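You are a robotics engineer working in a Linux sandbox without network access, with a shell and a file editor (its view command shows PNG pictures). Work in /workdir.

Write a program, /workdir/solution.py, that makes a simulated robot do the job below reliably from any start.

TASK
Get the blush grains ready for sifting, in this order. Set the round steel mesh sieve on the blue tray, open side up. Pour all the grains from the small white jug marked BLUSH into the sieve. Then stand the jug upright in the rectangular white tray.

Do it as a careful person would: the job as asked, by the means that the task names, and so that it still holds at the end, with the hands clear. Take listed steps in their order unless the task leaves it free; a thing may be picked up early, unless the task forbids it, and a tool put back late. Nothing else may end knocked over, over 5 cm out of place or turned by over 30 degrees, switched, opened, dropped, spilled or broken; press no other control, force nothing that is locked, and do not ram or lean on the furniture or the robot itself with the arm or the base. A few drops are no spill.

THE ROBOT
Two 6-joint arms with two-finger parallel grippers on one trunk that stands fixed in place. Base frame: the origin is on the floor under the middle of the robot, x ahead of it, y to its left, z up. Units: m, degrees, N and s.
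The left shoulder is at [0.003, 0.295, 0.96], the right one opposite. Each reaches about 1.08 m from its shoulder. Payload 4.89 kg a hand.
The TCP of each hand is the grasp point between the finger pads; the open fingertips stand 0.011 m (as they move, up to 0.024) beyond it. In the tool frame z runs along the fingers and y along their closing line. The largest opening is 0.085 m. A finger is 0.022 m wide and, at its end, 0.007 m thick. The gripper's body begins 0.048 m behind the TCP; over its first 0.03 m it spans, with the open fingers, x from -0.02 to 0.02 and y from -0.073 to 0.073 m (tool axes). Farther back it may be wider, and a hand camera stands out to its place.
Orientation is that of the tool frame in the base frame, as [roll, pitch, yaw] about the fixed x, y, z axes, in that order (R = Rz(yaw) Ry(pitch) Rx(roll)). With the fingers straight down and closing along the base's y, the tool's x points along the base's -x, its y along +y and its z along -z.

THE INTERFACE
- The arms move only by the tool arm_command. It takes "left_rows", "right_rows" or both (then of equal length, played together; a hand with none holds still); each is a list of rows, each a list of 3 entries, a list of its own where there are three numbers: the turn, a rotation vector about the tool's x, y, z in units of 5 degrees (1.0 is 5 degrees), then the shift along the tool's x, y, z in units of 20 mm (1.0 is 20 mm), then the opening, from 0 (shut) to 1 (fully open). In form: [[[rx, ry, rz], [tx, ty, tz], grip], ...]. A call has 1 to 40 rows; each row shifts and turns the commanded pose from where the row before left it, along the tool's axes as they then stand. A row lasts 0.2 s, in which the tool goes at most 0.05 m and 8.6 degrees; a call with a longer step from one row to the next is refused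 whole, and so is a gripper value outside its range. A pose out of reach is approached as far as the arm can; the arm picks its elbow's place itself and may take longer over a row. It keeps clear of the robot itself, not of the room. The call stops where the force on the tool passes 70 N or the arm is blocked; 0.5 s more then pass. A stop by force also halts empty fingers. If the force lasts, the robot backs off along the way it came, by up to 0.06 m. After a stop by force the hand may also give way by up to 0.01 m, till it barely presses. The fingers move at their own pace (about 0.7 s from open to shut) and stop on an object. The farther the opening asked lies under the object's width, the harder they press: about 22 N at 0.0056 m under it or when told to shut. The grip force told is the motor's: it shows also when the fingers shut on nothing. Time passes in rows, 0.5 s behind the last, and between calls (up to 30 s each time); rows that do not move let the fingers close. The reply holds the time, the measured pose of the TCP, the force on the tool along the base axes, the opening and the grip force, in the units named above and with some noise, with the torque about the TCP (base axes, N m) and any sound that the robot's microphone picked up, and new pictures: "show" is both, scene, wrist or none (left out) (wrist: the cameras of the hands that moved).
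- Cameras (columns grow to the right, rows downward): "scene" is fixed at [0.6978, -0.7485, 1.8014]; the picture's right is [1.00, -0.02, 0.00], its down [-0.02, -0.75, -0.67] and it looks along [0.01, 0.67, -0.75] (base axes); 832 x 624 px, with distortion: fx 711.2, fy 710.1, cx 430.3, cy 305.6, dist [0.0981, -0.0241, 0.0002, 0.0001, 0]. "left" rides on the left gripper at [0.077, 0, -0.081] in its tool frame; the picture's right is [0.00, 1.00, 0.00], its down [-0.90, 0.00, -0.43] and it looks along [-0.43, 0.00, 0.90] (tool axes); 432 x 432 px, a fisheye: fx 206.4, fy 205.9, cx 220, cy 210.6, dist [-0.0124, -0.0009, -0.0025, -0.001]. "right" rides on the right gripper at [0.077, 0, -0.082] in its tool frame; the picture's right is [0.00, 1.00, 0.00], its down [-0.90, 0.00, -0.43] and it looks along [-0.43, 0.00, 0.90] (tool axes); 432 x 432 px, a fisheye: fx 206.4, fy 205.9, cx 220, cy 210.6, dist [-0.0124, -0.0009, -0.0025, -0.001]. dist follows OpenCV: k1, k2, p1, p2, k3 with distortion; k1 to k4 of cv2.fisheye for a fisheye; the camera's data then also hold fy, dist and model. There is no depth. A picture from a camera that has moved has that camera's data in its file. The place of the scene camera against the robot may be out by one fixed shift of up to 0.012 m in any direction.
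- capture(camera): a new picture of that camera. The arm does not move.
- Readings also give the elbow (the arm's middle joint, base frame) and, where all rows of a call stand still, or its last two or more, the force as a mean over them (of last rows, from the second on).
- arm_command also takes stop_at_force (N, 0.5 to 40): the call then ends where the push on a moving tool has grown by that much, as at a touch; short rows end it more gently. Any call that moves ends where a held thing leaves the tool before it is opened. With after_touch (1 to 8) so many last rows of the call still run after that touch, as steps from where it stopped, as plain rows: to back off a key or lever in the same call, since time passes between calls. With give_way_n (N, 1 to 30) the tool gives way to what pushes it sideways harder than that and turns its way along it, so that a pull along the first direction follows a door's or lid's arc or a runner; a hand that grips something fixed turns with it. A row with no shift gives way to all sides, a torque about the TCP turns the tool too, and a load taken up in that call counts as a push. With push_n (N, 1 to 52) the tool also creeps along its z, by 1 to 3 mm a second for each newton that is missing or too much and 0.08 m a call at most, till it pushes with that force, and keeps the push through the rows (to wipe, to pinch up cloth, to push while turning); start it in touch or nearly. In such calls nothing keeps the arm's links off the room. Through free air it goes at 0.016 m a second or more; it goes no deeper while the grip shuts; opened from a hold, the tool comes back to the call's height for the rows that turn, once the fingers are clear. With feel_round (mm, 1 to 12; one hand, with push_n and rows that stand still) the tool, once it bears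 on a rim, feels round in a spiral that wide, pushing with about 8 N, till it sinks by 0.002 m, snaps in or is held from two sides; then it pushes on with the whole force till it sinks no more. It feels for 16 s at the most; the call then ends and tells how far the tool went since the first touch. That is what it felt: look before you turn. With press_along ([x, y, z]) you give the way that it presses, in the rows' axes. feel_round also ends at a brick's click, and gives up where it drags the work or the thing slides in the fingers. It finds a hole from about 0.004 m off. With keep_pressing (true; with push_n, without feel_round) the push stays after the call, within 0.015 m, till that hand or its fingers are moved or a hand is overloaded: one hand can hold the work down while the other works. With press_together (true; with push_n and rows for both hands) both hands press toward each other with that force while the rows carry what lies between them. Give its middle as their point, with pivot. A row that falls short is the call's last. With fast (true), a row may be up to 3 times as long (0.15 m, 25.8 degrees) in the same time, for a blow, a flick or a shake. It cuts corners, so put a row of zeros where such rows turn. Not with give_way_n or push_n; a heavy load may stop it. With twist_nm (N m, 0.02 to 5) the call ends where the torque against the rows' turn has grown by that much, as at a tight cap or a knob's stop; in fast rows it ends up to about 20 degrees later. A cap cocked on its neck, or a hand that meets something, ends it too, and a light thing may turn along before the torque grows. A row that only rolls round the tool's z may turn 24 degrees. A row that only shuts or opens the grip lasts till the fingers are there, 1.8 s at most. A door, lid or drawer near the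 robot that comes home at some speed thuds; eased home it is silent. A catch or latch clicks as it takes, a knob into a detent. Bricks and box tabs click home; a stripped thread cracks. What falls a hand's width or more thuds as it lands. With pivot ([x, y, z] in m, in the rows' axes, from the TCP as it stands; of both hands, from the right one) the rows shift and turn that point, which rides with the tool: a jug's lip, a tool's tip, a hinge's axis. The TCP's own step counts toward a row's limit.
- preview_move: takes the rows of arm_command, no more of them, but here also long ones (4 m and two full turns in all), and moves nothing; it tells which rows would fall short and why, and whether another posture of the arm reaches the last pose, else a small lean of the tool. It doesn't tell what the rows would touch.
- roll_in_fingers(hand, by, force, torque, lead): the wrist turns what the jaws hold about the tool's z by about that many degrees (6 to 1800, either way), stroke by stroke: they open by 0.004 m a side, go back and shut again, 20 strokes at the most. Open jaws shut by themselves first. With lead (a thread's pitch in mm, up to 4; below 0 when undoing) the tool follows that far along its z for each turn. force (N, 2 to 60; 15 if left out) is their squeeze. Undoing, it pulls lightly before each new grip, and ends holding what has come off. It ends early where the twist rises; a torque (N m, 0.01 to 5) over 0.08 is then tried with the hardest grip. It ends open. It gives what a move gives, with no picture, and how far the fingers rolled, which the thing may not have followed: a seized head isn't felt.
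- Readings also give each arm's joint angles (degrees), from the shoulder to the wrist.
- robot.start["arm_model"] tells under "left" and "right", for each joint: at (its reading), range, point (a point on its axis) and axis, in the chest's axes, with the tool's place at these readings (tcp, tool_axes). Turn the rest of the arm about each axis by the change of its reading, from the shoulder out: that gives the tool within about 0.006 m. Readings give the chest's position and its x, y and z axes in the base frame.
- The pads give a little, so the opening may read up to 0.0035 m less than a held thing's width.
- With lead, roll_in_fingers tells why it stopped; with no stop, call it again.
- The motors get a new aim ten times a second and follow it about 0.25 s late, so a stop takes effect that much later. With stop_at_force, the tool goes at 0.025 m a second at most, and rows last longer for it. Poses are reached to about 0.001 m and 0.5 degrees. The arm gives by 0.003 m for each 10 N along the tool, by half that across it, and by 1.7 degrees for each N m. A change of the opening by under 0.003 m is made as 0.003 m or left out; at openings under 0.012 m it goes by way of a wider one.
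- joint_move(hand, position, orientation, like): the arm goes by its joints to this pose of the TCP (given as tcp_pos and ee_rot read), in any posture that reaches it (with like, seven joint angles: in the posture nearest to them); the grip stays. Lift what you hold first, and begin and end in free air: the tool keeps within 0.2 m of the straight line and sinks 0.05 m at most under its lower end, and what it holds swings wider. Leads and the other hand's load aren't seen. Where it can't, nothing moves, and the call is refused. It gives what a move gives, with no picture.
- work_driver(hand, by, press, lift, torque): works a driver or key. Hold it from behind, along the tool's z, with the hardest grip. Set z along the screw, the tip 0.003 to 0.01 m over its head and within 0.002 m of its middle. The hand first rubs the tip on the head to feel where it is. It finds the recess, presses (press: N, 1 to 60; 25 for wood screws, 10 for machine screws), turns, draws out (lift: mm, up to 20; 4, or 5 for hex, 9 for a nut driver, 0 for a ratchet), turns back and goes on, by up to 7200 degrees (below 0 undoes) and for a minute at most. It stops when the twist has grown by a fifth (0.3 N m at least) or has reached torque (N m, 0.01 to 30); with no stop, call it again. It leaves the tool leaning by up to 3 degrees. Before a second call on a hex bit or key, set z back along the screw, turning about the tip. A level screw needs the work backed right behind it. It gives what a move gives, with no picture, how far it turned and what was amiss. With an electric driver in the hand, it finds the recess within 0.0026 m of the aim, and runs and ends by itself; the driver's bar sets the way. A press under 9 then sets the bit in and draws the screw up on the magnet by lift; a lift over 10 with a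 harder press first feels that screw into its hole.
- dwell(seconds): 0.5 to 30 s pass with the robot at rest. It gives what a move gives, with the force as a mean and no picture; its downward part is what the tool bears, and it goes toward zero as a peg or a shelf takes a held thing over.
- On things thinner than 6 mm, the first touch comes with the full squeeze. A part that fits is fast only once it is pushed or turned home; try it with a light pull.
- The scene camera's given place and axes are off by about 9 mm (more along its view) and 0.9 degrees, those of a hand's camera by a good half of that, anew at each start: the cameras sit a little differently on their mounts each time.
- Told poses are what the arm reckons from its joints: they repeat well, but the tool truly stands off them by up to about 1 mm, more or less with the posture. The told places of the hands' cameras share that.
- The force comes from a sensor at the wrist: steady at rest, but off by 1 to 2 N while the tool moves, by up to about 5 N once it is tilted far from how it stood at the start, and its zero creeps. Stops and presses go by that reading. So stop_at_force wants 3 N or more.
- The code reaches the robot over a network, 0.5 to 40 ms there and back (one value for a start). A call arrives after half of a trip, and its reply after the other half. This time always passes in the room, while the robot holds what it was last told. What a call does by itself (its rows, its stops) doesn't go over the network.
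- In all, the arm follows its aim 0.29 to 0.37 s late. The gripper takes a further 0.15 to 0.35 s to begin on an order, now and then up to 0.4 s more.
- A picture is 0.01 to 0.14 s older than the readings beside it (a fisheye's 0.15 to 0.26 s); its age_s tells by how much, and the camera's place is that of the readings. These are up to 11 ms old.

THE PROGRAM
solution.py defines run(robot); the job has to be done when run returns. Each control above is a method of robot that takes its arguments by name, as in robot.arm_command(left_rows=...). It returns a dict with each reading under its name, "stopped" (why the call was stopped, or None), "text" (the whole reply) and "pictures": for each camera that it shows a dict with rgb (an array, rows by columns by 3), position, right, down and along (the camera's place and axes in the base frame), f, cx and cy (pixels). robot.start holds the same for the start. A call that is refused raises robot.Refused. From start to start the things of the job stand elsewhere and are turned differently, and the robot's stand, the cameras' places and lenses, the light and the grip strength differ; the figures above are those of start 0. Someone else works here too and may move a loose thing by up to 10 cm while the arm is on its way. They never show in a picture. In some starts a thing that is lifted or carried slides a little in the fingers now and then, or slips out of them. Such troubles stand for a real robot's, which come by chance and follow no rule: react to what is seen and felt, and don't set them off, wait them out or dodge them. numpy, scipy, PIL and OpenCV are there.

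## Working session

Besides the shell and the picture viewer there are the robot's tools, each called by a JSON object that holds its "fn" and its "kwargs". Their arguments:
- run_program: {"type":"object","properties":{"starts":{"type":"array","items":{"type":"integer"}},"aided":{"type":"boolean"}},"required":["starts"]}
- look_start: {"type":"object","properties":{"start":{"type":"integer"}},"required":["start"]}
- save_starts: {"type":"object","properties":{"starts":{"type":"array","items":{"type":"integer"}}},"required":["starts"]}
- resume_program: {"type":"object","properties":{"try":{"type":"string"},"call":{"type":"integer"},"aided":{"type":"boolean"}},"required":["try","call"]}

Start 0 reads:
t: 0.0
left_tcp_pos: [0.3647, 0.1327, 1.2682]
left_ee_rot: [-179.9, 0.0, -179.9]
left_force: [0.0, 0.0, 0.0]
left_ft_torque: [0.0, 0.0, 0.0]
left_opening: 0.0851
left_gripper_force: 0.1
left_joint angles: [24.6, -9.9, 0.0, 80.3, 70.4, 89.9, 24.7]
left_elbow: [-0.0091, 0.444, 1.379]
right_tcp_pos: [0.4446, -0.1647, 1.2421]
right_ee_rot: [-180.0, 0.0, -180.0]
right_force: [0.0, 0.0, 0.0]
right_ft_torque: [0.0, 0.0, 0.0]
right_opening: 0.0851
right_gripper_force: 0.1
right_joint angles: [16.7, -5.0, 0.0, 80.1, 75.1, 90.0, 16.7]
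right_elbow: [0.0219, -0.424, 1.3833]
chest position: [0.0, 0.0, 0.96]
chest axes: [[1.0, -0.0004, 0.0], [0.0004, 1.0, 0.0], [0.0, 0.0, 1.0]]
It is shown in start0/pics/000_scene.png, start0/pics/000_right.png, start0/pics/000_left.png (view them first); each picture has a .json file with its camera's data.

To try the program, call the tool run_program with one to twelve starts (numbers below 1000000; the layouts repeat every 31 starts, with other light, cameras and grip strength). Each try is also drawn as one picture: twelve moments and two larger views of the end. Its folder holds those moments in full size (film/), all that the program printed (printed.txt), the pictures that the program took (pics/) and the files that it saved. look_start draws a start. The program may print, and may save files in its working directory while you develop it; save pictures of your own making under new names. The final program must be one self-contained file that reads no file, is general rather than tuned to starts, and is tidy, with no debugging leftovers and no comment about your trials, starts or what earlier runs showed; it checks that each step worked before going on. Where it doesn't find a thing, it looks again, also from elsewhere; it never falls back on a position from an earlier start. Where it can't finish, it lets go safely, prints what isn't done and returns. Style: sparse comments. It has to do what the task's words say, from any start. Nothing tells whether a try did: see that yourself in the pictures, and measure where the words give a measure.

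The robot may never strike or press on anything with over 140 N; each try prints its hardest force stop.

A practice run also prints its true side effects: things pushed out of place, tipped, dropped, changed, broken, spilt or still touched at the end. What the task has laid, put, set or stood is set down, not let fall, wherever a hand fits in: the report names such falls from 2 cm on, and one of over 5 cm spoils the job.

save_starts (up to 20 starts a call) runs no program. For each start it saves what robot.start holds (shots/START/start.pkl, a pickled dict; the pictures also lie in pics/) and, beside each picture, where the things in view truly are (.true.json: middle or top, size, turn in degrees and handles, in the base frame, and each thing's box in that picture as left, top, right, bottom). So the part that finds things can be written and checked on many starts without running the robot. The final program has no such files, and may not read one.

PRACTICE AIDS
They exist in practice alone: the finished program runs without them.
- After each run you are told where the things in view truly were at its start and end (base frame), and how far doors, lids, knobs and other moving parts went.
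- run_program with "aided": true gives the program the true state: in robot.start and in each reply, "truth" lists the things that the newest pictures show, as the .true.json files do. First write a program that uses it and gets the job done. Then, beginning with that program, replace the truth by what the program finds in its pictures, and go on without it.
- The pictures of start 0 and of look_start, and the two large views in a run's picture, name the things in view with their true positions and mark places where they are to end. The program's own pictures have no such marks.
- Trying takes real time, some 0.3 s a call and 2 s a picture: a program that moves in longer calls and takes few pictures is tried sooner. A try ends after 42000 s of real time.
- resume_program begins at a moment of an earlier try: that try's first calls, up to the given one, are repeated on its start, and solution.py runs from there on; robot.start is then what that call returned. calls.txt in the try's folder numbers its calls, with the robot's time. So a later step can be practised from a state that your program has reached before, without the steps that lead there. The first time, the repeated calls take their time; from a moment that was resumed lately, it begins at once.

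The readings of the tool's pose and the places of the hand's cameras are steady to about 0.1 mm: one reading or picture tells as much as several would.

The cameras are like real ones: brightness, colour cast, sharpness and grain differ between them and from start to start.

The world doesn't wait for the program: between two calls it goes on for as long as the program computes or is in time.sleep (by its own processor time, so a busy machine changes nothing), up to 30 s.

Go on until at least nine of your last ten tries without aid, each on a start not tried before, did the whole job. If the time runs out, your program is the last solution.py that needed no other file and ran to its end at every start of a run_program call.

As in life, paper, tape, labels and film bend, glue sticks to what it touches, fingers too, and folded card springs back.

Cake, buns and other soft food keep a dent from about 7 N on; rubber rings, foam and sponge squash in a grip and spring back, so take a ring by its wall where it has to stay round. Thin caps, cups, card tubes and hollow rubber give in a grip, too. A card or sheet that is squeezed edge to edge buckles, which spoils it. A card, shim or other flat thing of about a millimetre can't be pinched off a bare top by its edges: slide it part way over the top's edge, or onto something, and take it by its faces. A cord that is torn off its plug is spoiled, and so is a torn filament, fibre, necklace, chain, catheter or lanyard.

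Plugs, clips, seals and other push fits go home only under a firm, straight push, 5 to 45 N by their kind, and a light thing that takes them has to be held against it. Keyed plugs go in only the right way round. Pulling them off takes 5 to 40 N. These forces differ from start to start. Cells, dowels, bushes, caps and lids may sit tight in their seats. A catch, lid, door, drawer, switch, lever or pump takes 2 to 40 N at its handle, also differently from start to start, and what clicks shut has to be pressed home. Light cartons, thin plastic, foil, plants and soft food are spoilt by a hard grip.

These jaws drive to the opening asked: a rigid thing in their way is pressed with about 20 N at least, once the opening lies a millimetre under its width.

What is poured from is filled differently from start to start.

```bash
cd /workdir && ls -laR . | head -50 && cat start0/pics/*.json
```

```text
.:
total 16
drwxr-xr-x  4 agent agent 4096 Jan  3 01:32 .
drwxr-xr-x 22 root  root  4096 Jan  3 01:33 ..
drwxr-xr-x  2 agent agent 4096 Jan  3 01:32 pics
drwxr-xr-x  3 agent agent 4096 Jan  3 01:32 start0

./pics:
total 8
drwxr-xr-x 2 agent agent 4096 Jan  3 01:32 .
drwxr-xr-x 4 agent agent 4096 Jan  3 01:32 ..

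./start0:
total 12
drwxr-xr-x 3 agent agent 4096 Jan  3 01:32 .
drwxr-xr-x 4 agent agent 4096 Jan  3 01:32 ..
drwxr-xr-x 2 agent agent 4096 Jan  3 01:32 pics

./start0/pics:
total 1244
drwxr-xr-x 2 agent agent   4096 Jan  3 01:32 .
drwxr-xr-x 3 agent agent   4096 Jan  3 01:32 ..
-rw-r--r-- 1 agent agent    275 Jan  1  1970 000_left.json
-rw-r--r-- 1 agent agent 278986 Jan  1  1970 000_left.png
-rw-r--r-- 1 agent agent    274 Jan  1  1970 000_right.json
-rw-r--r-- 1 agent agent 264592 Jan  1  1970 000_right.png
-rw-r--r-- 1 agent agent    277 Jan  1  1970 000_scene.json
-rw-r--r-- 1 agent agent 701109 Jan  1  1970 000_scene.png
{"position": [0.2873, 0.1327, 1.3492], "right": [-0.0019, 1.0, -0.0011], "down": [0.9025, 0.0023, 0.4307], "along": [0.4307, -0.0002, -0.9025], "f": 206.4, "cx": 220.0, "cy": 210.6, "fy": 205.9, "dist": [-0.0124, -0.0009, -0.0025, -0.001], "model": "fisheye", "age_s": 0.247}{"position": [0.3681, -0.1654, 1.324], "right": [0.0006, 1.0, 0.0001], "down": [0.9026, -0.0007, 0.4303], "along": [0.4303, -0.0002, -0.9026], "f": 206.4, "cx": 220.0, "cy": 210.6, "fy": 205.9, "dist": [-0.0124, -0.0009, -0.0025, -0.001], "model": "fisheye", "age_s": 0.213}{"position": [0.6978, -0.7485, 1.8014], "right": [0.9998, -0.0209, 0.0], "down": [-0.0156, -0.7464, -0.6654], "along": [0.0139, 0.6652, -0.7465], "f": 711.2, "cx": 430.3, "cy": 305.6, "fy": 710.1, "dist": [0.0981, -0.0241, 0.0002, 0.0001, 0], "model": "radial", "age_s": 0.037}
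```

View /workdir/start0/pics/000_scene.png

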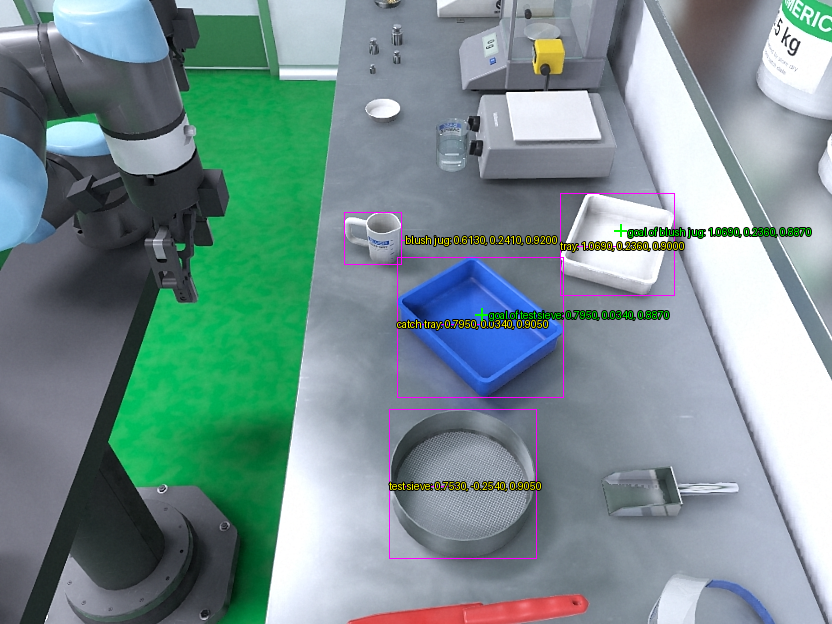

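View /workdir/start0/pics/000_right.png

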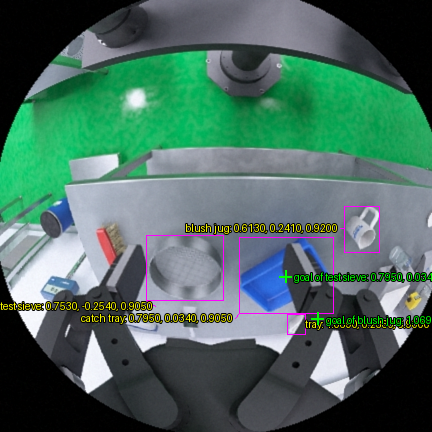

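View /workdir/start0/pics/000_left.png

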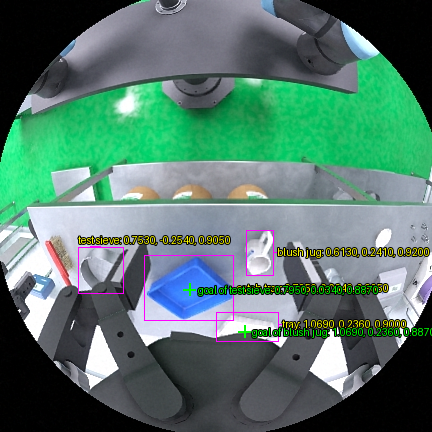

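{"fn": "save_starts", "kwargs": {"starts": [0,1,2,3,4,5,6,7,8,9,10,11,12,13,14,15,16,17,18,19]}}

```text
shots/0: start.pkl, pics/000_scene.true.json, pics/000_right.true.json, pics/000_left.true.json
shots/1: start.pkl, pics/000_scene.true.json, pics/000_right.true.json, pics/000_left.true.json
shots/2: start.pkl, pics/000_scene.true.json, pics/000_right.true.json, pics/000_left.true.json
shots/3: start.pkl, pics/000_scene.true.json, pics/000_right.true.json, pics/000_left.true.json
shots/4: start.pkl, pics/000_scene.true.json, pics/000_right.true.json, pics/000_left.true.json
shots/5: start.pkl, pics/000_scene.true.json, pics/000_right.true.json, pics/000_left.true.json
shots/6: start.pkl, pics/000_scene.true.json, pics/000_right.true.json, pics/000_left.true.json
shots/7: start.pkl, pics/000_scene.true.json, pics/000_right.true.json, pics/000_left.true.json
shots/8: start.pkl, pics/000_scene.true.json, pics/000_right.true.json, pics/000_left.true.json
shots/9: start.pkl, pics/000_scene.true.json, pics/000_right.true.json, pics/000_left.true.json
shots/10: start.pkl, pics/000_scene.true.json, pics/000_right.true.json, pics/000_left.true.json
shots/11: start.pkl, pics/000_scene.true.json, pics/000_right.true.json, pics/000_left.true.json
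shots/12: start.pkl, pics/000_scene.true.json, pics/000_right.true.json, pics/000_left.true.json
shots/13: start.pkl, pics/000_scene.true.json, pics/000_right.true.json, pics/000_left.true.json
shots/14: start.pkl, pics/000_scene.true.json, pics/000_right.true.json, pics/000_left.true.json
shots/15: start.pkl, pics/000_scene.true.json, pics/000_right.true.json, pics/000_left.true.json
shots/16: start.pkl, pics/000_scene.true.json, pics/000_right.true.json, pics/000_left.true.json
shots/17: start.pkl, pics/000_scene.true.json, pics/000_right.true.json, pics/000_left.true.json
shots/18: start.pkl, pics/000_scene.true.json, pics/000_right.true.json, pics/000_left.true.json
shots/19: start.pkl, pics/000_scene.true.json, pics/000_right.true.json, pics/000_left.true.json
```

```bash
cd /workdir && nproc && free -g && python3 -c "import numpy, scipy, cv2, PIL, sys; print(sys.version, numpy.__version__, scipy.__version__, cv2.__version__, PIL.__version__)"; pip list 2>/dev/null
```

```text
2
               total        used        free      shared  buff/cache   available
Mem:               3           0           3           0           0           3
Swap:              0           0           0
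3.13.15 (main, Aug  5 2026, 12:25:43) [GCC 15.3.0] 2.3.5 1.16.1 4.12.0 12.3.0
```

```bash
cd /workdir && cat shots/0/pics/000_scene.true.json; echo; cat shots/1/pics/000_scene.true.json; echo; python3 -c "
import pickle, pprint
d=pickle.load(open('shots/0/start.pkl','rb'))
for k,v in d.items():
    if k=='pictures':
        for c,p in v.items():
            print(c,{a:(b if a!='rgb' else b.shape) for a,b in p.items()})
    else:
        print(k, ':', v)
"
```

```text
{"time_s": 0.0, "things": [{"name": "test sieve", "centre": [0.753, -0.254, 0.905], "size": [0.2, 0.2, 0.05], "yaw": 154.0, "tilt": 0, "foot_top_z": [0.88, 0.93], "box": [389, 409, 536, 558]}, {"name": "catch tray", "centre": [0.795, 0.034, 0.905], "size": [0.22, 0.17, 0.05], "yaw": 128.0, "tilt": 0, "foot_top_z": [0.88, 0.93], "box": [397, 257, 563, 397]}, {"name": "blush jug", "centre": [0.613, 0.241, 0.92], "size": [0.115, 0.06, 0.08], "yaw": -20.0, "tilt": 0, "foot_top_z": [0.88, 0.96], "handles": [[0.566, 0.258, 0.924]], "box": [344, 212, 401, 264]}, {"name": "tray", "centre": [1.069, 0.236, 0.9], "size": [0.2, 0.16, 0.04], "yaw": 67.0, "tilt": 0, "foot_top_z": [0.88, 0.92], "box": [560, 193, 674, 295]}]}
{"time_s": 0.0, "things": [{"name": "test sieve", "centre": [0.782, -0.341, 0.905], "size": [0.2, 0.2, 0.05], "yaw": 42.0, "tilt": 0, "foot_top_z": [0.88, 0.93], "box": [412, 406, 539, 540]}, {"name": "catch tray", "centre": [0.736, -0.039, 0.905], "size": [0.22, 0.17, 0.05], "yaw": 0.0, "tilt": 0, "foot_top_z": [0.88, 0.93], "box": [397, 264, 527, 363]}, {"name": "blush jug", "centre": [0.582, 0.268, 0.92], "size": [0.115, 0.06, 0.08], "yaw": 70.0, "tilt": 0, "foot_top_z": [0.88, 0.96], "handles": [[0.565, 0.221, 0.924]], "box": [392, 157, 425, 209]}, {"name": "tray", "centre": [1.062, 0.203, 0.9],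 "size": [0.2, 0.16, 0.04], "yaw": 2.0, "tilt": 0, "foot_top_z": [0.88, 0.92], "box": [579, 195, 693, 273]}]}
stopped : None
text : t: 0.0
left_tcp_pos: [0.3647, 0.1327, 1.2682]
left_ee_rot: [-179.9, 0.0, -179.9]
left_force: [0.0, 0.0, 0.0]
left_ft_torque: [0.0, 0.0, 0.0]
left_opening: 0.0851
left_gripper_force: 0.1
left_joint angles: [24.6, -9.9, 0.0, 80.3, 70.4, 89.9, 24.7]
left_elbow: [-0.0091, 0.444, 1.379]
right_tcp_pos: [0.4446, -0.1647, 1.2421]
right_ee_rot: [-180.0, 0.0, -180.0]
right_force: [0.0, 0.0, 0.0]
right_ft_torque: [0.0, 0.0, 0.0]
right_opening: 0.0851
right_gripper_force: 0.1
right_joint angles: [16.7, -5.0, 0.0, 80.1, 75.1, 90.0, 16.7]
right_elbow: [0.0219, -0.424, 1.3833]
chest position: [0.0, 0.0, 0.96]
chest axes: [[1.0, -0.0004, 0.0], [0.0004, 1.0, 0.0], [0.0, 0.0, 1.0]]
t : 0.0
left_tcp_pos : [0.3647, 0.1327, 1.2682]
left_ee_rot : [-179.9, 0.0, -179.9]
left_force : [0.0, 0.0, 0.0]
left_ft_torque : [0.0, 0.0, 0.0]
left_opening : 0.0851
left_gripper_force : 0.1
left_joint angles : [24.6, -9.9, 0.0, 80.3, 70.4, 89.9, 24.7]
left_elbow : [-0.0091, 0.444, 1.379]
right_tcp_pos : [0.4446, -0.1647, 1.2421]
right_ee_rot : [-180.0, 0.0, -180.0]
right_force : [0.0, 0.0, 0.0]
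right_ft_torque : [0.0, 0.0, 0.0]
right_opening : 0.0851
right_gripper_force : 0.1
right_joint angles : [16.7, -5.0, 0.0, 80.1, 75.1, 90.0, 16.7]
right_elbow : [0.0219, -0.424, 1.3833]
chest position : [0.0, 0.0, 0.96]
chest axes : [[1.0, -0.0004, 0.0], [0.0004, 1.0, 0.0], [0.0, 0.0, 1.0]]
scene {'position': array([ 0.6978, -0.7485,  1.8014]), 'right': array([ 0.9998, -0.0209,  0.    ]), 'down': array([-0.0156, -0.7464, -0.6654]), 'along': array([ 0.0139,  0.6652, -0.7465]), 'f': 711.2, 'cx': 430.3, 'cy': 305.6, 'fy': 710.1, 'dist': array([ 0.0981, -0.0241,  0.0002,  0.0001,  0.    ]), 'model': 'radial', 'age_s': 0.037, 'rgb': (624, 832, 3)}
right {'position': array([ 0.3681, -0.1654,  1.324 ]), 'right': array([6.e-04, 1.e+00, 1.e-04]), 'down': array([ 9.026e-01, -7.000e-04,  4.303e-01]), 'along': array([ 4.303e-01, -2.000e-04, -9.026e-01]), 'f': 206.4, 'cx': 220.0, 'cy': 210.6, 'fy': 205.9, 'dist': array([-0.0124, -0.0009, -0.0025, -0.001 ]), 'model': 'fisheye', 'age_s': 0.213, 'rgb': (432, 432, 3)}
left {'position': array([0.2873, 0.1327, 1.3492]), 'right': array([-0.0019,  1.    , -0.0011]), 'down': array([0.9025, 0.0023, 0.4307]), 'along': array([ 4.307e-01, -2.000e-04, -9.025e-01]), 'f': 206.4, 'cx': 220.0, 'cy': 210.6, 'fy': 205.9, 'dist': array([-0.0124, -0.0009, -0.0025, -0.001 ]), 'model': 'fisheye', 'age_s': 0.247, 'rgb': (432, 432, 3)}
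arm_model : {'left': {'at': [24.6, -9.9, 0.0, 80.31, 70.44, 89.95, 24.73], 'range': [[-170.0, 170.0], [-95.0, 112.0], [0.0, 0.0], [2.0, 164.0], [-66.0, 273.0], [-170.0, 170.0], [-175.0, 175.0]], 'point': [[0.06, 0.42, 0.0], [0.0026, 0.2945, 0.0], [0.0026, 0.2945, 0.0], [-0.0094, 0.4441, 0.4187], [0.3264, 0.2904, 0.5501], [0.2736, 0.1749, 0.5501], [0.3645, 0.1331, 0.4502]], 'axis': [[0.0, 0.0, -1.0], [0.4162, 0.9093, 0.0], [0.0, 0.0, 0.0], [0.4162, 0.9093, 0.0], [-0.4162, -0.9093, 0.0], [0.9093, -0.4162, 0.0007], [-0.0002, 0.0011, 1.0]], 'slides': [False, False, False, False, False, False, False], 'tcp': [0.3645, 0.133, 0.3082], 'tool_axes': [[-1.0, -0.0023, -0.0002], [-0.0023, 1.0, -0.0011], [0.0002, -0.0011, -1.0]]}, 'right': {'at': [16.71, -4.99, 0.0, 80.09, 75.08, 89.99, 16.72], 'range': [[-170.0, 170.0], [-95.0, 112.0], [0.0, 0.0], [2.0, 164.0], [-66.0, 273.0], [-170.0, 170.0], [-175.0, 175.0]], 'point': [[0.06, -0.42, 0.0], [0.0203, -0.2878, 0.0], [0.0203, -0.2878, 0.0], [0.0226, -0.4239, 0.4234], [0.3854, -0.315, 0.5242], [0.3489, -0.1934, 0.5242], [0.4446, -0.1646, 0.4242]], 'axis': [[0.0, 0.0, 1.0], [-0.2876, 0.9578, 0.0], [0.0, 0.0, 0.0], [-0.2876, 0.9578, 0.0], [0.2876, -0.9578, 0.0], [-0.9578, -0.2876, 0.0003], [-0.0003, 0.0001, -1.0]], 'slides': [False, False, False, False, False, False, False], 'tcp': [0.4446, -0.1646, 0.2821], 'tool_axes': [[-1.0, 0.0002, 0.0003], [0.0002, 1.0, 0.0001], [-0.0003, 0.0001, -1.0]]}}
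```

{"fn": "save_starts", "kwargs": {"starts": [20,21,22,23,24,25,26,27,28,29,30,31,32,33,34,35,36,37,38,39]}}

```text
shots/20: start.pkl, pics/000_scene.true.json, pics/000_right.true.json, pics/000_left.true.json
shots/21: start.pkl, pics/000_scene.true.json, pics/000_right.true.json, pics/000_left.true.json
shots/22: start.pkl, pics/000_scene.true.json, pics/000_right.true.json, pics/000_left.true.json
shots/23: start.pkl, pics/000_scene.true.json, pics/000_right.true.json, pics/000_left.true.json
shots/24: start.pkl, pics/000_scene.true.json, pics/000_right.true.json, pics/000_left.true.json
shots/25: start.pkl, pics/000_scene.true.json, pics/000_right.true.json, pics/000_left.true.json
shots/26: start.pkl, pics/000_scene.true.json, pics/000_right.true.json, pics/000_left.true.json
shots/27: start.pkl, pics/000_scene.true.json, pics/000_right.true.json, pics/000_left.true.json
shots/28: start.pkl, pics/000_scene.true.json, pics/000_right.true.json, pics/000_left.true.json
shots/29: start.pkl, pics/000_scene.true.json, pics/000_right.true.json, pics/000_left.true.json
shots/30: start.pkl, pics/000_scene.true.json, pics/000_right.true.json, pics/000_left.true.json
shots/31: start.pkl, pics/000_scene.true.json, pics/000_right.true.json, pics/000_left.true.json
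shots/32: start.pkl, pics/000_scene.true.json, pics/000_right.true.json, pics/000_left.true.json
shots/33: start.pkl, pics/000_scene.true.json, pics/000_right.true.json, pics/000_left.true.json
shots/34: start.pkl, pics/000_scene.true.json, pics/000_right.true.json, pics/000_left.true.json
shots/35: start.pkl, pics/000_scene.true.json, pics/000_right.true.json, pics/000_left.true.json
shots/36: start.pkl, pics/000_scene.true.json, pics/000_right.true.json, pics/000_left.true.json
shots/37: start.pkl, pics/000_scene.true.json, pics/000_right.true.json, pics/000_left.true.json
shots/38: start.pkl, pics/000_scene.true.json, pics/000_right.true.json, pics/000_left.true.json
shots/39: start.pkl, pics/000_scene.true.json, pics/000_right.true.json, pics/000_left.true.json
```

```bash
cd /workdir && mkdir -p tmp && python3 -c "
import pickle, json, numpy as np, cv2
for s in range(40):
    d=pickle.load(open(f'shots/{s}/start.pkl','rb'))
    t=json.load(open(f'shots/{s}/pics/000_scene.true.json'))
    print(s, 'cam',d['pictures']['scene']['position'], 'chest',d['chest position'], d['chest axes'][0], 'L',d['left_tcp_pos'],'R',d['right_tcp_pos'])
    print('    ',' | '.join(f\"{x['name'][:7]} {x['centre']} y{x['yaw']:.0f} t{x['tilt']} {x['size']}\" for x in t['things']))
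"
```

```text
0 cam [ 0.6978 -0.7485  1.8014] chest [0.0, 0.0, 0.96] [1.0, -0.0004, 0.0] L [0.3647, 0.1327, 1.2682] R [0.4446, -0.1647, 1.2421]
     test si [0.753, -0.254, 0.905] y154 t0 [0.2, 0.2, 0.05] | catch t [0.795, 0.034, 0.905] y128 t0 [0.22, 0.17, 0.05] | blush j [0.613, 0.241, 0.92] y-20 t0 [0.115, 0.06, 0.08] | tray [1.069, 0.236, 0.9] y67 t0 [0.2, 0.16, 0.04]
1 cam [ 0.7615 -0.709   1.8941] chest [0.0002, 0.0001, 0.96] [1.0, 0.0, 0.0] L [0.3662, 0.1307, 1.3038] R [0.3624, -0.1384, 1.3062]
     test si [0.782, -0.341, 0.905] y42 t0 [0.2, 0.2, 0.05] | catch t [0.736, -0.039, 0.905] y0 t0 [0.22, 0.17, 0.05] | blush j [0.582, 0.268, 0.92] y70 t0 [0.115, 0.06, 0.08] | tray [1.062, 0.203, 0.9] y2 t0 [0.2, 0.16, 0.04]
2 cam [0.8317 0.6559 1.7228] chest [0.0001, -0.0, 0.9599] [1.0, 0.0, 0.0] L [0.5053, 0.2428, 1.2087] R [0.3478, -0.1706, 1.2878]
     test si [0.643, -0.299, 0.905] y-75 t0 [0.2, 0.2, 0.05] | catch t [0.721, 0.01, 0.905] y135 t0 [0.22, 0.17, 0.05] | blush j [0.849, 0.294, 0.92] y-172 t0 [0.115, 0.06, 0.08] | tray [1.055, 0.098, 0.9] y83 t0 [0.2, 0.16, 0.04] | beaker [0.723, 0.47, 0.925] y-171 t0 [0.072, 0.072, 0.09]
3 cam [ 0.7014 -0.879   1.5401] chest [0.0001, 0.0001, 0.9599] [1.0, -0.0004, 0.0] L [0.3852, 0.0488, 1.243] R [0.3296, -0.2054, 1.3044]
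     test si [0.743, -0.399, 0.905] y-88 t0 [0.2, 0.2, 0.05] | catch t [0.605, -0.127, 0.905] y-156 t0 [0.22, 0.17, 0.05] | blush j [0.83, 0.263, 0.92] y21 t0 [0.115, 0.06, 0.08] | tray [1.024, -0.059, 0.9] y106 t0 [0.2, 0.16, 0.04]
4 cam [0.805  0.6283 1.8064] chest [-0.0002, 0.0, 0.9602] [1.0, 0.0, 0.0] L [0.4155, 0.2288, 1.2608] R [0.354, -0.1592, 1.2856]
     test si [0.889, -0.156, 0.905] y-92 t0 [0.2, 0.2, 0.05] | catch t [0.6, 0.093, 0.905] y-110 t0 [0.22, 0.17, 0.05] | blush j [0.614, 0.375, 0.92] y145 t0 [0.115, 0.06, 0.08] | tray [0.954, 0.1, 0.9] y-178 t0 [0.2, 0.16, 0.04]
5 cam [ 0.6309 -0.8591  1.5941] chest [-0.0, -0.0001, 0.9601] [1.0, 0.0, 0.0] L [0.362, 0.1393, 1.2678] R [0.3579, -0.1502, 1.2966]
     test si [0.655, -0.313, 0.905] y104 t0 [0.2, 0.2, 0.05] | catch t [0.689, 0.007, 0.905] y115 t0 [0.22, 0.17, 0.05] | blush j [0.627, 0.289, 0.92] y-86 t0 [0.115, 0.06, 0.08] | tray [0.965, 0.217, 0.9] y180 t0 [0.2, 0.16, 0.04]
6 cam [0.3437 0.5672 1.7284] chest [0.0, 0.0001, 0.9599] [1.0, -0.0004, 0.0] L [0.3755, 0.0973, 1.2559] R [0.5064, -0.2391, 1.2311]
     test si [0.753, -0.287, 0.905] y58 t0 [0.2, 0.2, 0.05] | catch t [0.77, 0.042, 0.905] y-90 t0 [0.22, 0.17, 0.05] | blush j [0.62, 0.115, 0.92] y109 t0 [0.115, 0.06, 0.08] | tray [1.006, 0.151, 0.9] y131 t0 [0.2, 0.16, 0.04]
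7 cam [ 0.5973 -0.5299  1.8211] chest [-0.0001, 0.0001, 0.9601] [1.0, -0.0004, 0.0] L [0.3949, 0.263, 1.2856] R [0.3709, -0.1163, 1.2831]
     test si [0.731, -0.206, 0.905] y-140 t0 [0.2, 0.2, 0.05] | catch t [0.65, 0.118, 0.905] y-47 t0 [0.22, 0.17, 0.05] | blush j [0.662, 0.412, 0.92] y-107 t0 [0.115, 0.06, 0.08] | tray [1.071, 0.243, 0.9] y-3 t0 [0.2, 0.16, 0.04]
8 cam [ 0.8061 -0.6836  1.8286] chest [-0.0001, 0.0001, 0.9602] [1.0, -0.0004, 0.0] L [0.3327, 0.1989, 1.3013] R [0.5113, -0.229, 1.2153]
     test si [0.697, -0.248, 0.905] y116 t0 [0.2, 0.2, 0.05] | catch t [0.636, 0.014, 0.905] y179 t0 [0.22, 0.17, 0.05] | blush j [0.617, 0.397, 0.92] y-161 t0 [0.115, 0.06, 0.08] | tray [0.995, 0.304, 0.9] y-146 t0 [0.2, 0.16, 0.04] | bench b [0.799, -0.45, 0.919] y-175 t0 [0.284, 0.036, 0.078]
9 cam [ 0.6077 -0.5012  1.8937] chest [0.0001, -0.0, 0.9601] [1.0, 0.0, 0.0] L [0.4328, 0.1936, 1.2472] R [0.3445, -0.1785, 1.2909]
     test si [0.727, -0.265, 0.905] y70 t0 [0.2, 0.2, 0.05] | catch t [0.698, 0.023, 0.905] y120 t0 [0.22, 0.17, 0.05] | blush j [0.619, 0.413, 0.92] y-21 t0 [0.115, 0.06, 0.08] | tray [1.055, 0.126, 0.9] y105 t0 [0.2, 0.16, 0.04]
10 cam [0.6094 0.699  1.679 ] chest [0.0001, 0.0001, 0.9602] [1.0, 0.0, 0.0] L [0.3451, 0.1773, 1.3064] R [0.3552, -0.1563, 1.2721]
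     test si [0.665, -0.195, 0.905] y70 t0 [0.2, 0.2, 0.05] | catch t [0.673, 0.04, 0.905] y-178 t0 [0.22, 0.17, 0.05] | blush j [0.667, 0.208, 0.92] y-94 t0 [0.115, 0.06, 0.08] | tray [0.915, 0.156, 0.9] y63 t0 [0.2, 0.16, 0.04]
11 cam [ 0.5799 -0.823   1.6867] chest [0.0001, 0.0, 0.96] [1.0, 0.0, 0.0] L [0.4409, 0.1741, 1.2204] R [0.3568, -0.151, 1.2807]
     test si [0.689, -0.314, 0.905] y-138 t0 [0.2, 0.2, 0.05] | catch t [0.649, 0.035, 0.905] y96 t0 [0.22, 0.17, 0.05] | blush j [0.714, 0.308, 0.92] y-28 t0 [0.115, 0.06, 0.08] | tray [1.08, 0.154, 0.9] y-25 t0 [0.2, 0.16, 0.04]
12 cam [ 0.8491 -0.7515  1.7352] chest [0.0, -0.0001, 0.96] [1.0, -0.0004, 0.0] L [0.3759, 0.0948, 1.2333] R [0.4968, -0.2599, 1.2109]
     test si [0.672, -0.391, 0.905] y-10 t0 [0.2, 0.2, 0.05] | catch t [0.75, -0.082, 0.905] y-152 t0 [0.22, 0.17, 0.05] | blush j [0.714, 0.301, 0.92] y90 t0 [0.115, 0.06, 0.08] | tray [1.006, 0.065, 0.9] y97 t0 [0.2, 0.16, 0.04]
13 cam [ 0.8349 -0.5583  1.7638] chest [-0.0001, -0.0001, 0.9599] [1.0, 0.0, 0.0] L [0.5011, 0.2511, 1.2035] R [0.4428, -0.1713, 1.2287]
     test si [0.69, -0.206, 0.905] y165 t0 [0.2, 0.2, 0.05] | catch t [0.597, 0.095, 0.905] y95 t0 [0.22, 0.17, 0.05] | blush j [0.627, 0.318, 0.92] y-84 t0 [0.115, 0.06, 0.08] | tray [0.891, 0.165, 0.9] y117 t0 [0.2, 0.16, 0.04] | beaker [0.559, 0.52, 0.925] y-171 t0 [0.072, 0.072, 0.09]
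14 cam [ 0.9646 -1.1465  1.7793] chest [0.0001, 0.0, 0.9601] [1.0, -0.0004, 0.0] L [0.3622, 0.1391, 1.2749] R [0.4054, -0.2464, 1.2867]
     test si [0.779, -0.306, 0.905] y87 t0 [0.2, 0.2, 0.05] | catch t [0.655, -0.049, 0.905] y-73 t0 [0.22, 0.17, 0.05] | blush j [0.667, 0.185, 0.92] y-94 t0 [0.115, 0.06, 0.08] | tray [0.969, 0.225, 0.9] y-94 t0 [0.2, 0.16, 0.04]
15 cam [0.6076 0.5777 1.7651] chest [0.0001, 0.0001, 0.96] [1.0, 0.0, 0.0] L [0.3766, 0.0939, 1.2831] R [0.4795, -0.2907, 1.2082]
     test si [0.664, -0.326, 0.905] y75 t0 [0.2, 0.2, 0.05] | catch t [0.78, -0.035, 0.905] y-100 t0 [0.22, 0.17, 0.05] | blush j [0.67, 0.284, 0.92] y17 t0 [0.115, 0.06, 0.08] | tray [1.042, 0.083, 0.9] y-171 t0 [0.2, 0.16, 0.04] | bench b [0.75, -0.5, 0.919] y-175 t0 [0.284, 0.036, 0.078]
16 cam [ 0.0808 -1.0689  1.7601] chest [0.0001, -0.0, 0.96] [1.0, -0.0004, 0.0] L [0.5217, 0.2045, 1.2088] R [0.4911, -0.2705, 1.2094]
     test si [0.575, -0.303, 0.905] y-2 t0 [0.2, 0.2, 0.05] | catch t [0.652, -0.056, 0.905] y30 t0 [0.22, 0.17, 0.05] | blush j [0.544, 0.13, 0.92] y0 t0 [0.115, 0.06, 0.08] | tray [1.081, 0.199, 0.9] y5 t0 [0.2, 0.16, 0.04] | beaker [0.753, 0.42, 0.925] y-172 t0 [0.072, 0.072, 0.09]
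17 cam [0.682  0.8594 1.5577] chest [0.0001, 0.0001, 0.96] [1.0, 0.0, 0.0] L [0.3694, 0.1185, 1.2953] R [0.3589, -0.1468, 1.2728]
     test si [0.699, -0.237, 0.905] y89 t0 [0.2, 0.2, 0.05] | catch t [0.601, -0.009, 0.905] y12 t0 [0.22, 0.17, 0.05] | blush j [0.584, 0.342, 0.92] y45 t0 [0.115, 0.06, 0.08] | tray [1.017, 0.09, 0.9] y-38 t0 [0.2, 0.16, 0.04]
18 cam [ 0.848  -0.6474  1.6808] chest [-0.0, -0.0001, 0.96] [1.0, -0.0004, 0.0] L [0.4315, 0.1959, 1.2627] R [0.4585, -0.1194, 1.2279]
     test si [0.643, -0.178, 0.905] y-59 t0 [0.2, 0.2, 0.05] | catch t [0.648, 0.098, 0.905] y87 t0 [0.22, 0.17, 0.05] | blush j [0.646, 0.424, 0.92] y168 t0 [0.115, 0.06, 0.08] | tray [0.998, 0.083, 0.9] y-133 t0 [0.2, 0.16, 0.04]
19 cam [ 0.8711 -0.704   1.5888] chest [0.0002, 0.0, 0.96] [1.0, -0.0004, 0.0] L [0.3398, 0.1875, 1.3063] R [0.4335, -0.1919, 1.2643]
     test si [0.592, -0.123, 0.905] y83 t0 [0.2, 0.2, 0.05] | catch t [0.836, -0.052, 0.905] y5 t0 [0.22, 0.17, 0.05] | blush j [0.679, 0.278, 0.92] y-121 t0 [0.115, 0.06, 0.08] | tray [0.954, 0.295, 0.9] y-81 t0 [0.2, 0.16, 0.04]
20 cam [ 0.7116 -0.644   1.8509] chest [-0.0, -0.0, 0.9602] [1.0, -0.0004, 0.0] L [0.4519, 0.1444, 1.2416] R [0.426, -0.208, 1.2515]
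     test si [0.801, -0.274, 0.905] y-75 t0 [0.2, 0.2, 0.05] | catch t [0.736, -0.025, 0.905] y92 t0 [0.22, 0.17, 0.05] | blush j [0.623, 0.241, 0.92] y51 t0 [0.115, 0.06, 0.08] | tray [0.944, 0.219, 0.9] y14 t0 [0.2, 0.16, 0.04]
21 cam [ 0.7478 -0.9673  2.087 ] chest [-0.0, -0.0001, 0.9599] [1.0, -0.0004, 0.0] L [0.3569, 0.153, 1.2904] R [0.5141, -0.2234, 1.2211]
     test si [0.694, -0.274, 0.905] y166 t0 [0.2, 0.2, 0.05] | catch t [0.816, 0.068, 0.905] y86 t0 [0.22, 0.17, 0.05] | blush j [0.582, 0.188, 0.92] y48 t0 [0.115, 0.06, 0.08] | tray [1.042, 0.279, 0.9] y-175 t0 [0.2, 0.16, 0.04] | bench b [0.749, -0.45, 0.919] y-175 t0 [0.284, 0.036, 0.078]
22 cam [ 0.6892 -0.7241  1.7177] chest [0.0001, -0.0001, 0.9599] [1.0, -0.0004, 0.0] L [0.3648, 0.1323, 1.2681] R [0.4482, -0.155, 1.2484]
     test si [0.681, -0.24, 0.905] y80 t0 [0.2, 0.2, 0.05] | catch t [0.698, 0.034, 0.905] y19 t0 [0.22, 0.17, 0.05] | blush j [0.625, 0.328, 0.92] y169 t0 [0.115, 0.06, 0.08] | tray [0.995, 0.22, 0.9] y15 t0 [0.2, 0.16, 0.04]
23 cam [0.6803 0.4852 1.8579] chest [-0.0001, -0.0, 0.96] [1.0, -0.0004, 0.0] L [0.3699, 0.12, 1.2941] R [0.4021, -0.2511, 1.3007]
     test si [0.816, -0.363, 0.905] y7 t0 [0.2, 0.2, 0.05] | catch t [0.637, -0.084, 0.905] y83 t0 [0.22, 0.17, 0.05] | blush j [0.657, 0.281, 0.92] y171 t0 [0.115, 0.06, 0.08] | tray [0.972, 0.051, 0.9] y-126 t0 [0.2, 0.16, 0.04]
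24 cam [ 0.7071 -0.6436  1.8232] chest [0.0, 0.0001, 0.9602] [1.0, 0.0, 0.0] L [0.365, 0.1309, 1.3081] R [0.4412, -0.1748, 1.2229]
     test si [0.6, -0.308, 0.905] y-175 t0 [0.2, 0.2, 0.05] | catch t [0.619, -0.013, 0.905] y31 t0 [0.22, 0.17, 0.05] | blush j [0.591, 0.264, 0.92] y75 t0 [0.115, 0.06, 0.08] | tray [0.994, 0.148, 0.9] y-177 t0 [0.2, 0.16, 0.04]
25 cam [ 0.5796 -0.7062  1.5977] chest [-0.0001, 0.0, 0.96] [1.0, 0.0, 0.0] L [0.4373, 0.1855, 1.2339] R [0.3431, -0.18, 1.2948]
     test si [0.71, -0.244, 0.905] y-74 t0 [0.2, 0.2, 0.05] | catch t [0.675, 0.038, 0.905] y94 t0 [0.22, 0.17, 0.05] | blush j [0.7, 0.36, 0.92] y86 t0 [0.115, 0.06, 0.08] | tray [0.967, 0.038, 0.9] y156 t0 [0.2, 0.16, 0.04]
26 cam [ 0.5903 -0.8376  1.6062] chest [0.0, 0.0, 0.9599] [1.0, -0.0004, 0.0] L [0.4304, 0.1999, 1.2541] R [0.5002, -0.2523, 1.2279]
     test si [0.639, -0.265, 0.905] y53 t0 [0.2, 0.2, 0.05] | catch t [0.745, 0.037, 0.905] y-85 t0 [0.22, 0.17, 0.05] | blush j [0.72, 0.245, 0.92] y-38 t0 [0.115, 0.06, 0.08] | tray [1.0, 0.135, 0.9] y-127 t0 [0.2, 0.16, 0.04] | bench b [0.749, -0.45, 0.919] y-175 t0 [0.284, 0.036, 0.078]
27 cam [0.8242 0.6525 1.7524] chest [0.0001, -0.0, 0.9601] [1.0, 0.0, 0.0] L [0.4382, 0.1811, 1.2623] R [0.4481, -0.1566, 1.2028]
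     test si [0.728, -0.246, 0.905] y-175 t0 [0.2, 0.2, 0.05] | catch t [0.661, 0.017, 0.905] y44 t0 [0.22, 0.17, 0.05] | blush j [0.738, 0.307, 0.92] y4 t0 [0.115, 0.06, 0.08] | tray [0.937, 0.224, 0.9] y80 t0 [0.2, 0.16, 0.04]
28 cam [ 0.6879 -0.6633  1.7462] chest [-0.0001, -0.0, 0.96] [1.0, 0.0, 0.0] L [0.4502, 0.1498, 1.2069] R [0.3446, -0.178, 1.2995]
     test si [0.824, -0.283, 0.905] y7 t0 [0.2, 0.2, 0.05] | catch t [0.775, -0.013, 0.905] y106 t0 [0.22, 0.17, 0.05] | blush j [0.644, 0.235, 0.92] y132 t0 [0.115, 0.06, 0.08] | tray [1.002, -0.027, 0.9] y105 t0 [0.2, 0.16, 0.04] | beaker [0.64, 0.402, 0.925] y-171 t0 [0.072, 0.072, 0.09]
29 cam [ 0.7513 -0.8951  2.026 ] chest [-0.0001, 0.0001, 0.9599] [1.0, -0.0004, 0.0] L [0.4433, 0.1706, 1.2569] R [0.4381, -0.1816, 1.2636]
     test si [0.643, -0.195, 0.905] y-18 t0 [0.2, 0.2, 0.05] | catch t [0.925, -0.019, 0.905] y148 t0 [0.22, 0.17, 0.05] | blush j [0.597, 0.266, 0.92] y82 t0 [0.115, 0.06, 0.08] | tray [0.965, 0.253, 0.9] y-92 t0 [0.2, 0.16, 0.04]
30 cam [ 0.6061 -0.936   2.099 ] chest [-0.0, -0.0, 0.9602] [1.0, -0.0004, 0.0] L [0.5196, 0.2106, 1.2012] R [0.5161, -0.22, 1.2037]
     test si [0.67, -0.352, 0.905] y93 t0 [0.2, 0.2, 0.05] | catch t [0.76, -0.03, 0.905] y-23 t0 [0.22, 0.17, 0.05] | blush j [0.592, 0.299, 0.92] y71 t0 [0.115, 0.06, 0.08] | tray [1.064, 0.145, 0.9] y-146 t0 [0.2, 0.16, 0.04] | beaker [0.691, 0.42, 0.925] y-172 t0 [0.072, 0.072, 0.09]
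31 cam [ 0.63   -0.6473  1.8974] chest [-0.0002, 0.0, 0.9598] [1.0, 0.0, 0.0] L [0.3628, 0.1374, 1.2671] R [0.343, -0.1817, 1.3007]
     test si [0.753, -0.254, 0.905] y154 t0 [0.2, 0.2, 0.05] | catch t [0.795, 0.034, 0.905] y128 t0 [0.22, 0.17, 0.05] | blush j [0.613, 0.241, 0.92] y-20 t0 [0.115, 0.06, 0.08] | tray [1.069, 0.236, 0.9] y67 t0 [0.2, 0.16, 0.04]
32 cam [ 0.7478 -0.8136  1.7967] chest [-0.0001, 0.0, 0.96] [1.0, -0.0004, 0.0] L [0.4356, 0.1888, 1.2439] R [0.506, -0.2402, 1.2161]
     test si [0.782, -0.341, 0.905] y42 t0 [0.2, 0.2, 0.05] | catch t [0.736, -0.039, 0.905] y0 t0 [0.22, 0.17, 0.05] | blush j [0.582, 0.268, 0.92] y70 t0 [0.115, 0.06, 0.08] | tray [1.062, 0.203, 0.9] y2 t0 [0.2, 0.16, 0.04] | beaker [0.582, 0.42, 0.925] y-172 t0 [0.072, 0.072, 0.09]
33 cam [ 0.743  -0.8654  1.5449] chest [0.0001, -0.0001, 0.96] [1.0, -0.0004, 0.0] L [0.3676, 0.1265, 1.2873] R [0.3643, -0.1337, 1.2936]
     test si [0.643, -0.299, 0.905] y-75 t0 [0.2, 0.2, 0.05] | catch t [0.721, 0.01, 0.905] y135 t0 [0.22, 0.17, 0.05] | blush j [0.849, 0.294, 0.92] y-172 t0 [0.115, 0.06, 0.08] | tray [1.055, 0.098, 0.9] y83 t0 [0.2, 0.16, 0.04]
34 cam [0.8226 0.6582 1.5682] chest [0.0, 0.0001, 0.9598] [1.0, -0.0004, 0.0] L [0.3758, 0.0956, 1.3065] R [0.3922, -0.2649, 1.2839]
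     test si [0.743, -0.399, 0.905] y-88 t0 [0.2, 0.2, 0.05] | catch t [0.605, -0.127, 0.905] y-156 t0 [0.22, 0.17, 0.05] | blush j [0.83, 0.263, 0.92] y21 t0 [0.115, 0.06, 0.08] | tray [1.024, -0.059, 0.9] y106 t0 [0.2, 0.16, 0.04]
35 cam [ 0.8588 -0.8231  1.908 ] chest [0.0, -0.0, 0.9599] [1.0, 0.0, 0.0] L [0.508, 0.2357, 1.2178] R [0.4483, -0.1552, 1.2087]
     test si [0.889, -0.156, 0.905] y-92 t0 [0.2, 0.2, 0.05] | catch t [0.6, 0.093, 0.905] y-110 t0 [0.22, 0.17, 0.05] | blush j [0.614, 0.375, 0.92] y145 t0 [0.115, 0.06, 0.08] | tray [0.954, 0.1, 0.9] y-178 t0 [0.2, 0.16, 0.04] | beaker [0.64, 0.515, 0.925] y-171 t0 [0.072, 0.072, 0.09]
36 cam [0.9009 0.6967 1.6844] chest [0.0001, 0.0001, 0.96] [1.0, 0.0, 0.0] L [0.4566, 0.1295, 1.2032] R [0.3461, -0.1757, 1.2843]
     test si [0.655, -0.313, 0.905] y104 t0 [0.2, 0.2, 0.05] | catch t [0.689, 0.007, 0.905] y115 t0 [0.22, 0.17, 0.05] | blush j [0.627, 0.289, 0.92] y-86 t0 [0.115, 0.06, 0.08] | tray [0.965, 0.217, 0.9] y180 t0 [0.2, 0.16, 0.04] | beaker [0.593, 0.42, 0.925] y-171 t0 [0.072, 0.072, 0.09]
37 cam [ 0.8989 -0.673   1.8741] chest [0.0, 0.0001, 0.96] [1.0, -0.0004, 0.0] L [0.3531, 0.1607, 1.2859] R [0.4986, -0.2558, 1.2034]
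     test si [0.753, -0.287, 0.905] y58 t0 [0.2, 0.2, 0.05] | catch t [0.77, 0.042, 0.905] y-90 t0 [0.22, 0.17, 0.05] | blush j [0.62, 0.115, 0.92] y109 t0 [0.115, 0.06, 0.08] | tray [1.006, 0.151, 0.9] y131 t0 [0.2, 0.16, 0.04]
38 cam [0.8123 0.8895 1.5625] chest [-0.0001, -0.0, 0.9599] [1.0, -0.0004, 0.0] L [0.5346, 0.3199, 1.2294] R [0.3716, -0.1121, 1.2895]
     test si [0.731, -0.206, 0.905] y-140 t0 [0.2, 0.2, 0.05] | catch t [0.65, 0.118, 0.905] y-47 t0 [0.22, 0.17, 0.05] | blush j [0.662, 0.412, 0.92] y-107 t0 [0.115, 0.06, 0.08] | tray [1.071, 0.243, 0.9] y-3 t0 [0.2, 0.16, 0.04] | beaker [0.64, 0.554, 0.925] y-172 t0 [0.072, 0.072, 0.09]
39 cam [ 0.9033 -0.8336  1.5998] chest [-0.0, 0.0, 0.9599] [1.0, 0.0, 0.0] L [0.3613, 0.1416, 1.2912] R [0.4519, -0.1444, 1.2203]
     test si [0.697, -0.248, 0.905] y116 t0 [0.2, 0.2, 0.05] | catch t [0.636, 0.014, 0.905] y179 t0 [0.22, 0.17, 0.05] | blush j [0.617, 0.397, 0.92] y-161 t0 [0.115, 0.06, 0.08] | tray [0.995, 0.304, 0.9] y-145 t0 [0.2, 0.16, 0.04]
```

```bash
cd /workdir && python3 -c "
import pickle, json, numpy as np, cv2
for k in range(4):
    ims=[]
    for s in range(1+k*6,7+k*6):
        d=pickle.load(open(f'shots/{s}/start.pkl','rb'))
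        im=d['pictures']['scene']['rgb'][:,:,::-1].copy()
        im=cv2.resize(im,(666,500),interpolation=cv2.INTER_AREA)
        cv2.putText(im,str(s),(10,30),0,1,(0,0,255),2)
        ims.append(im)
    cv2.imwrite(f'tmp/m{k}.png',np.vstack([np.hstack(ims[:3]),np.hstack(ims[3:])]))
"
```

```text
(no output)
```

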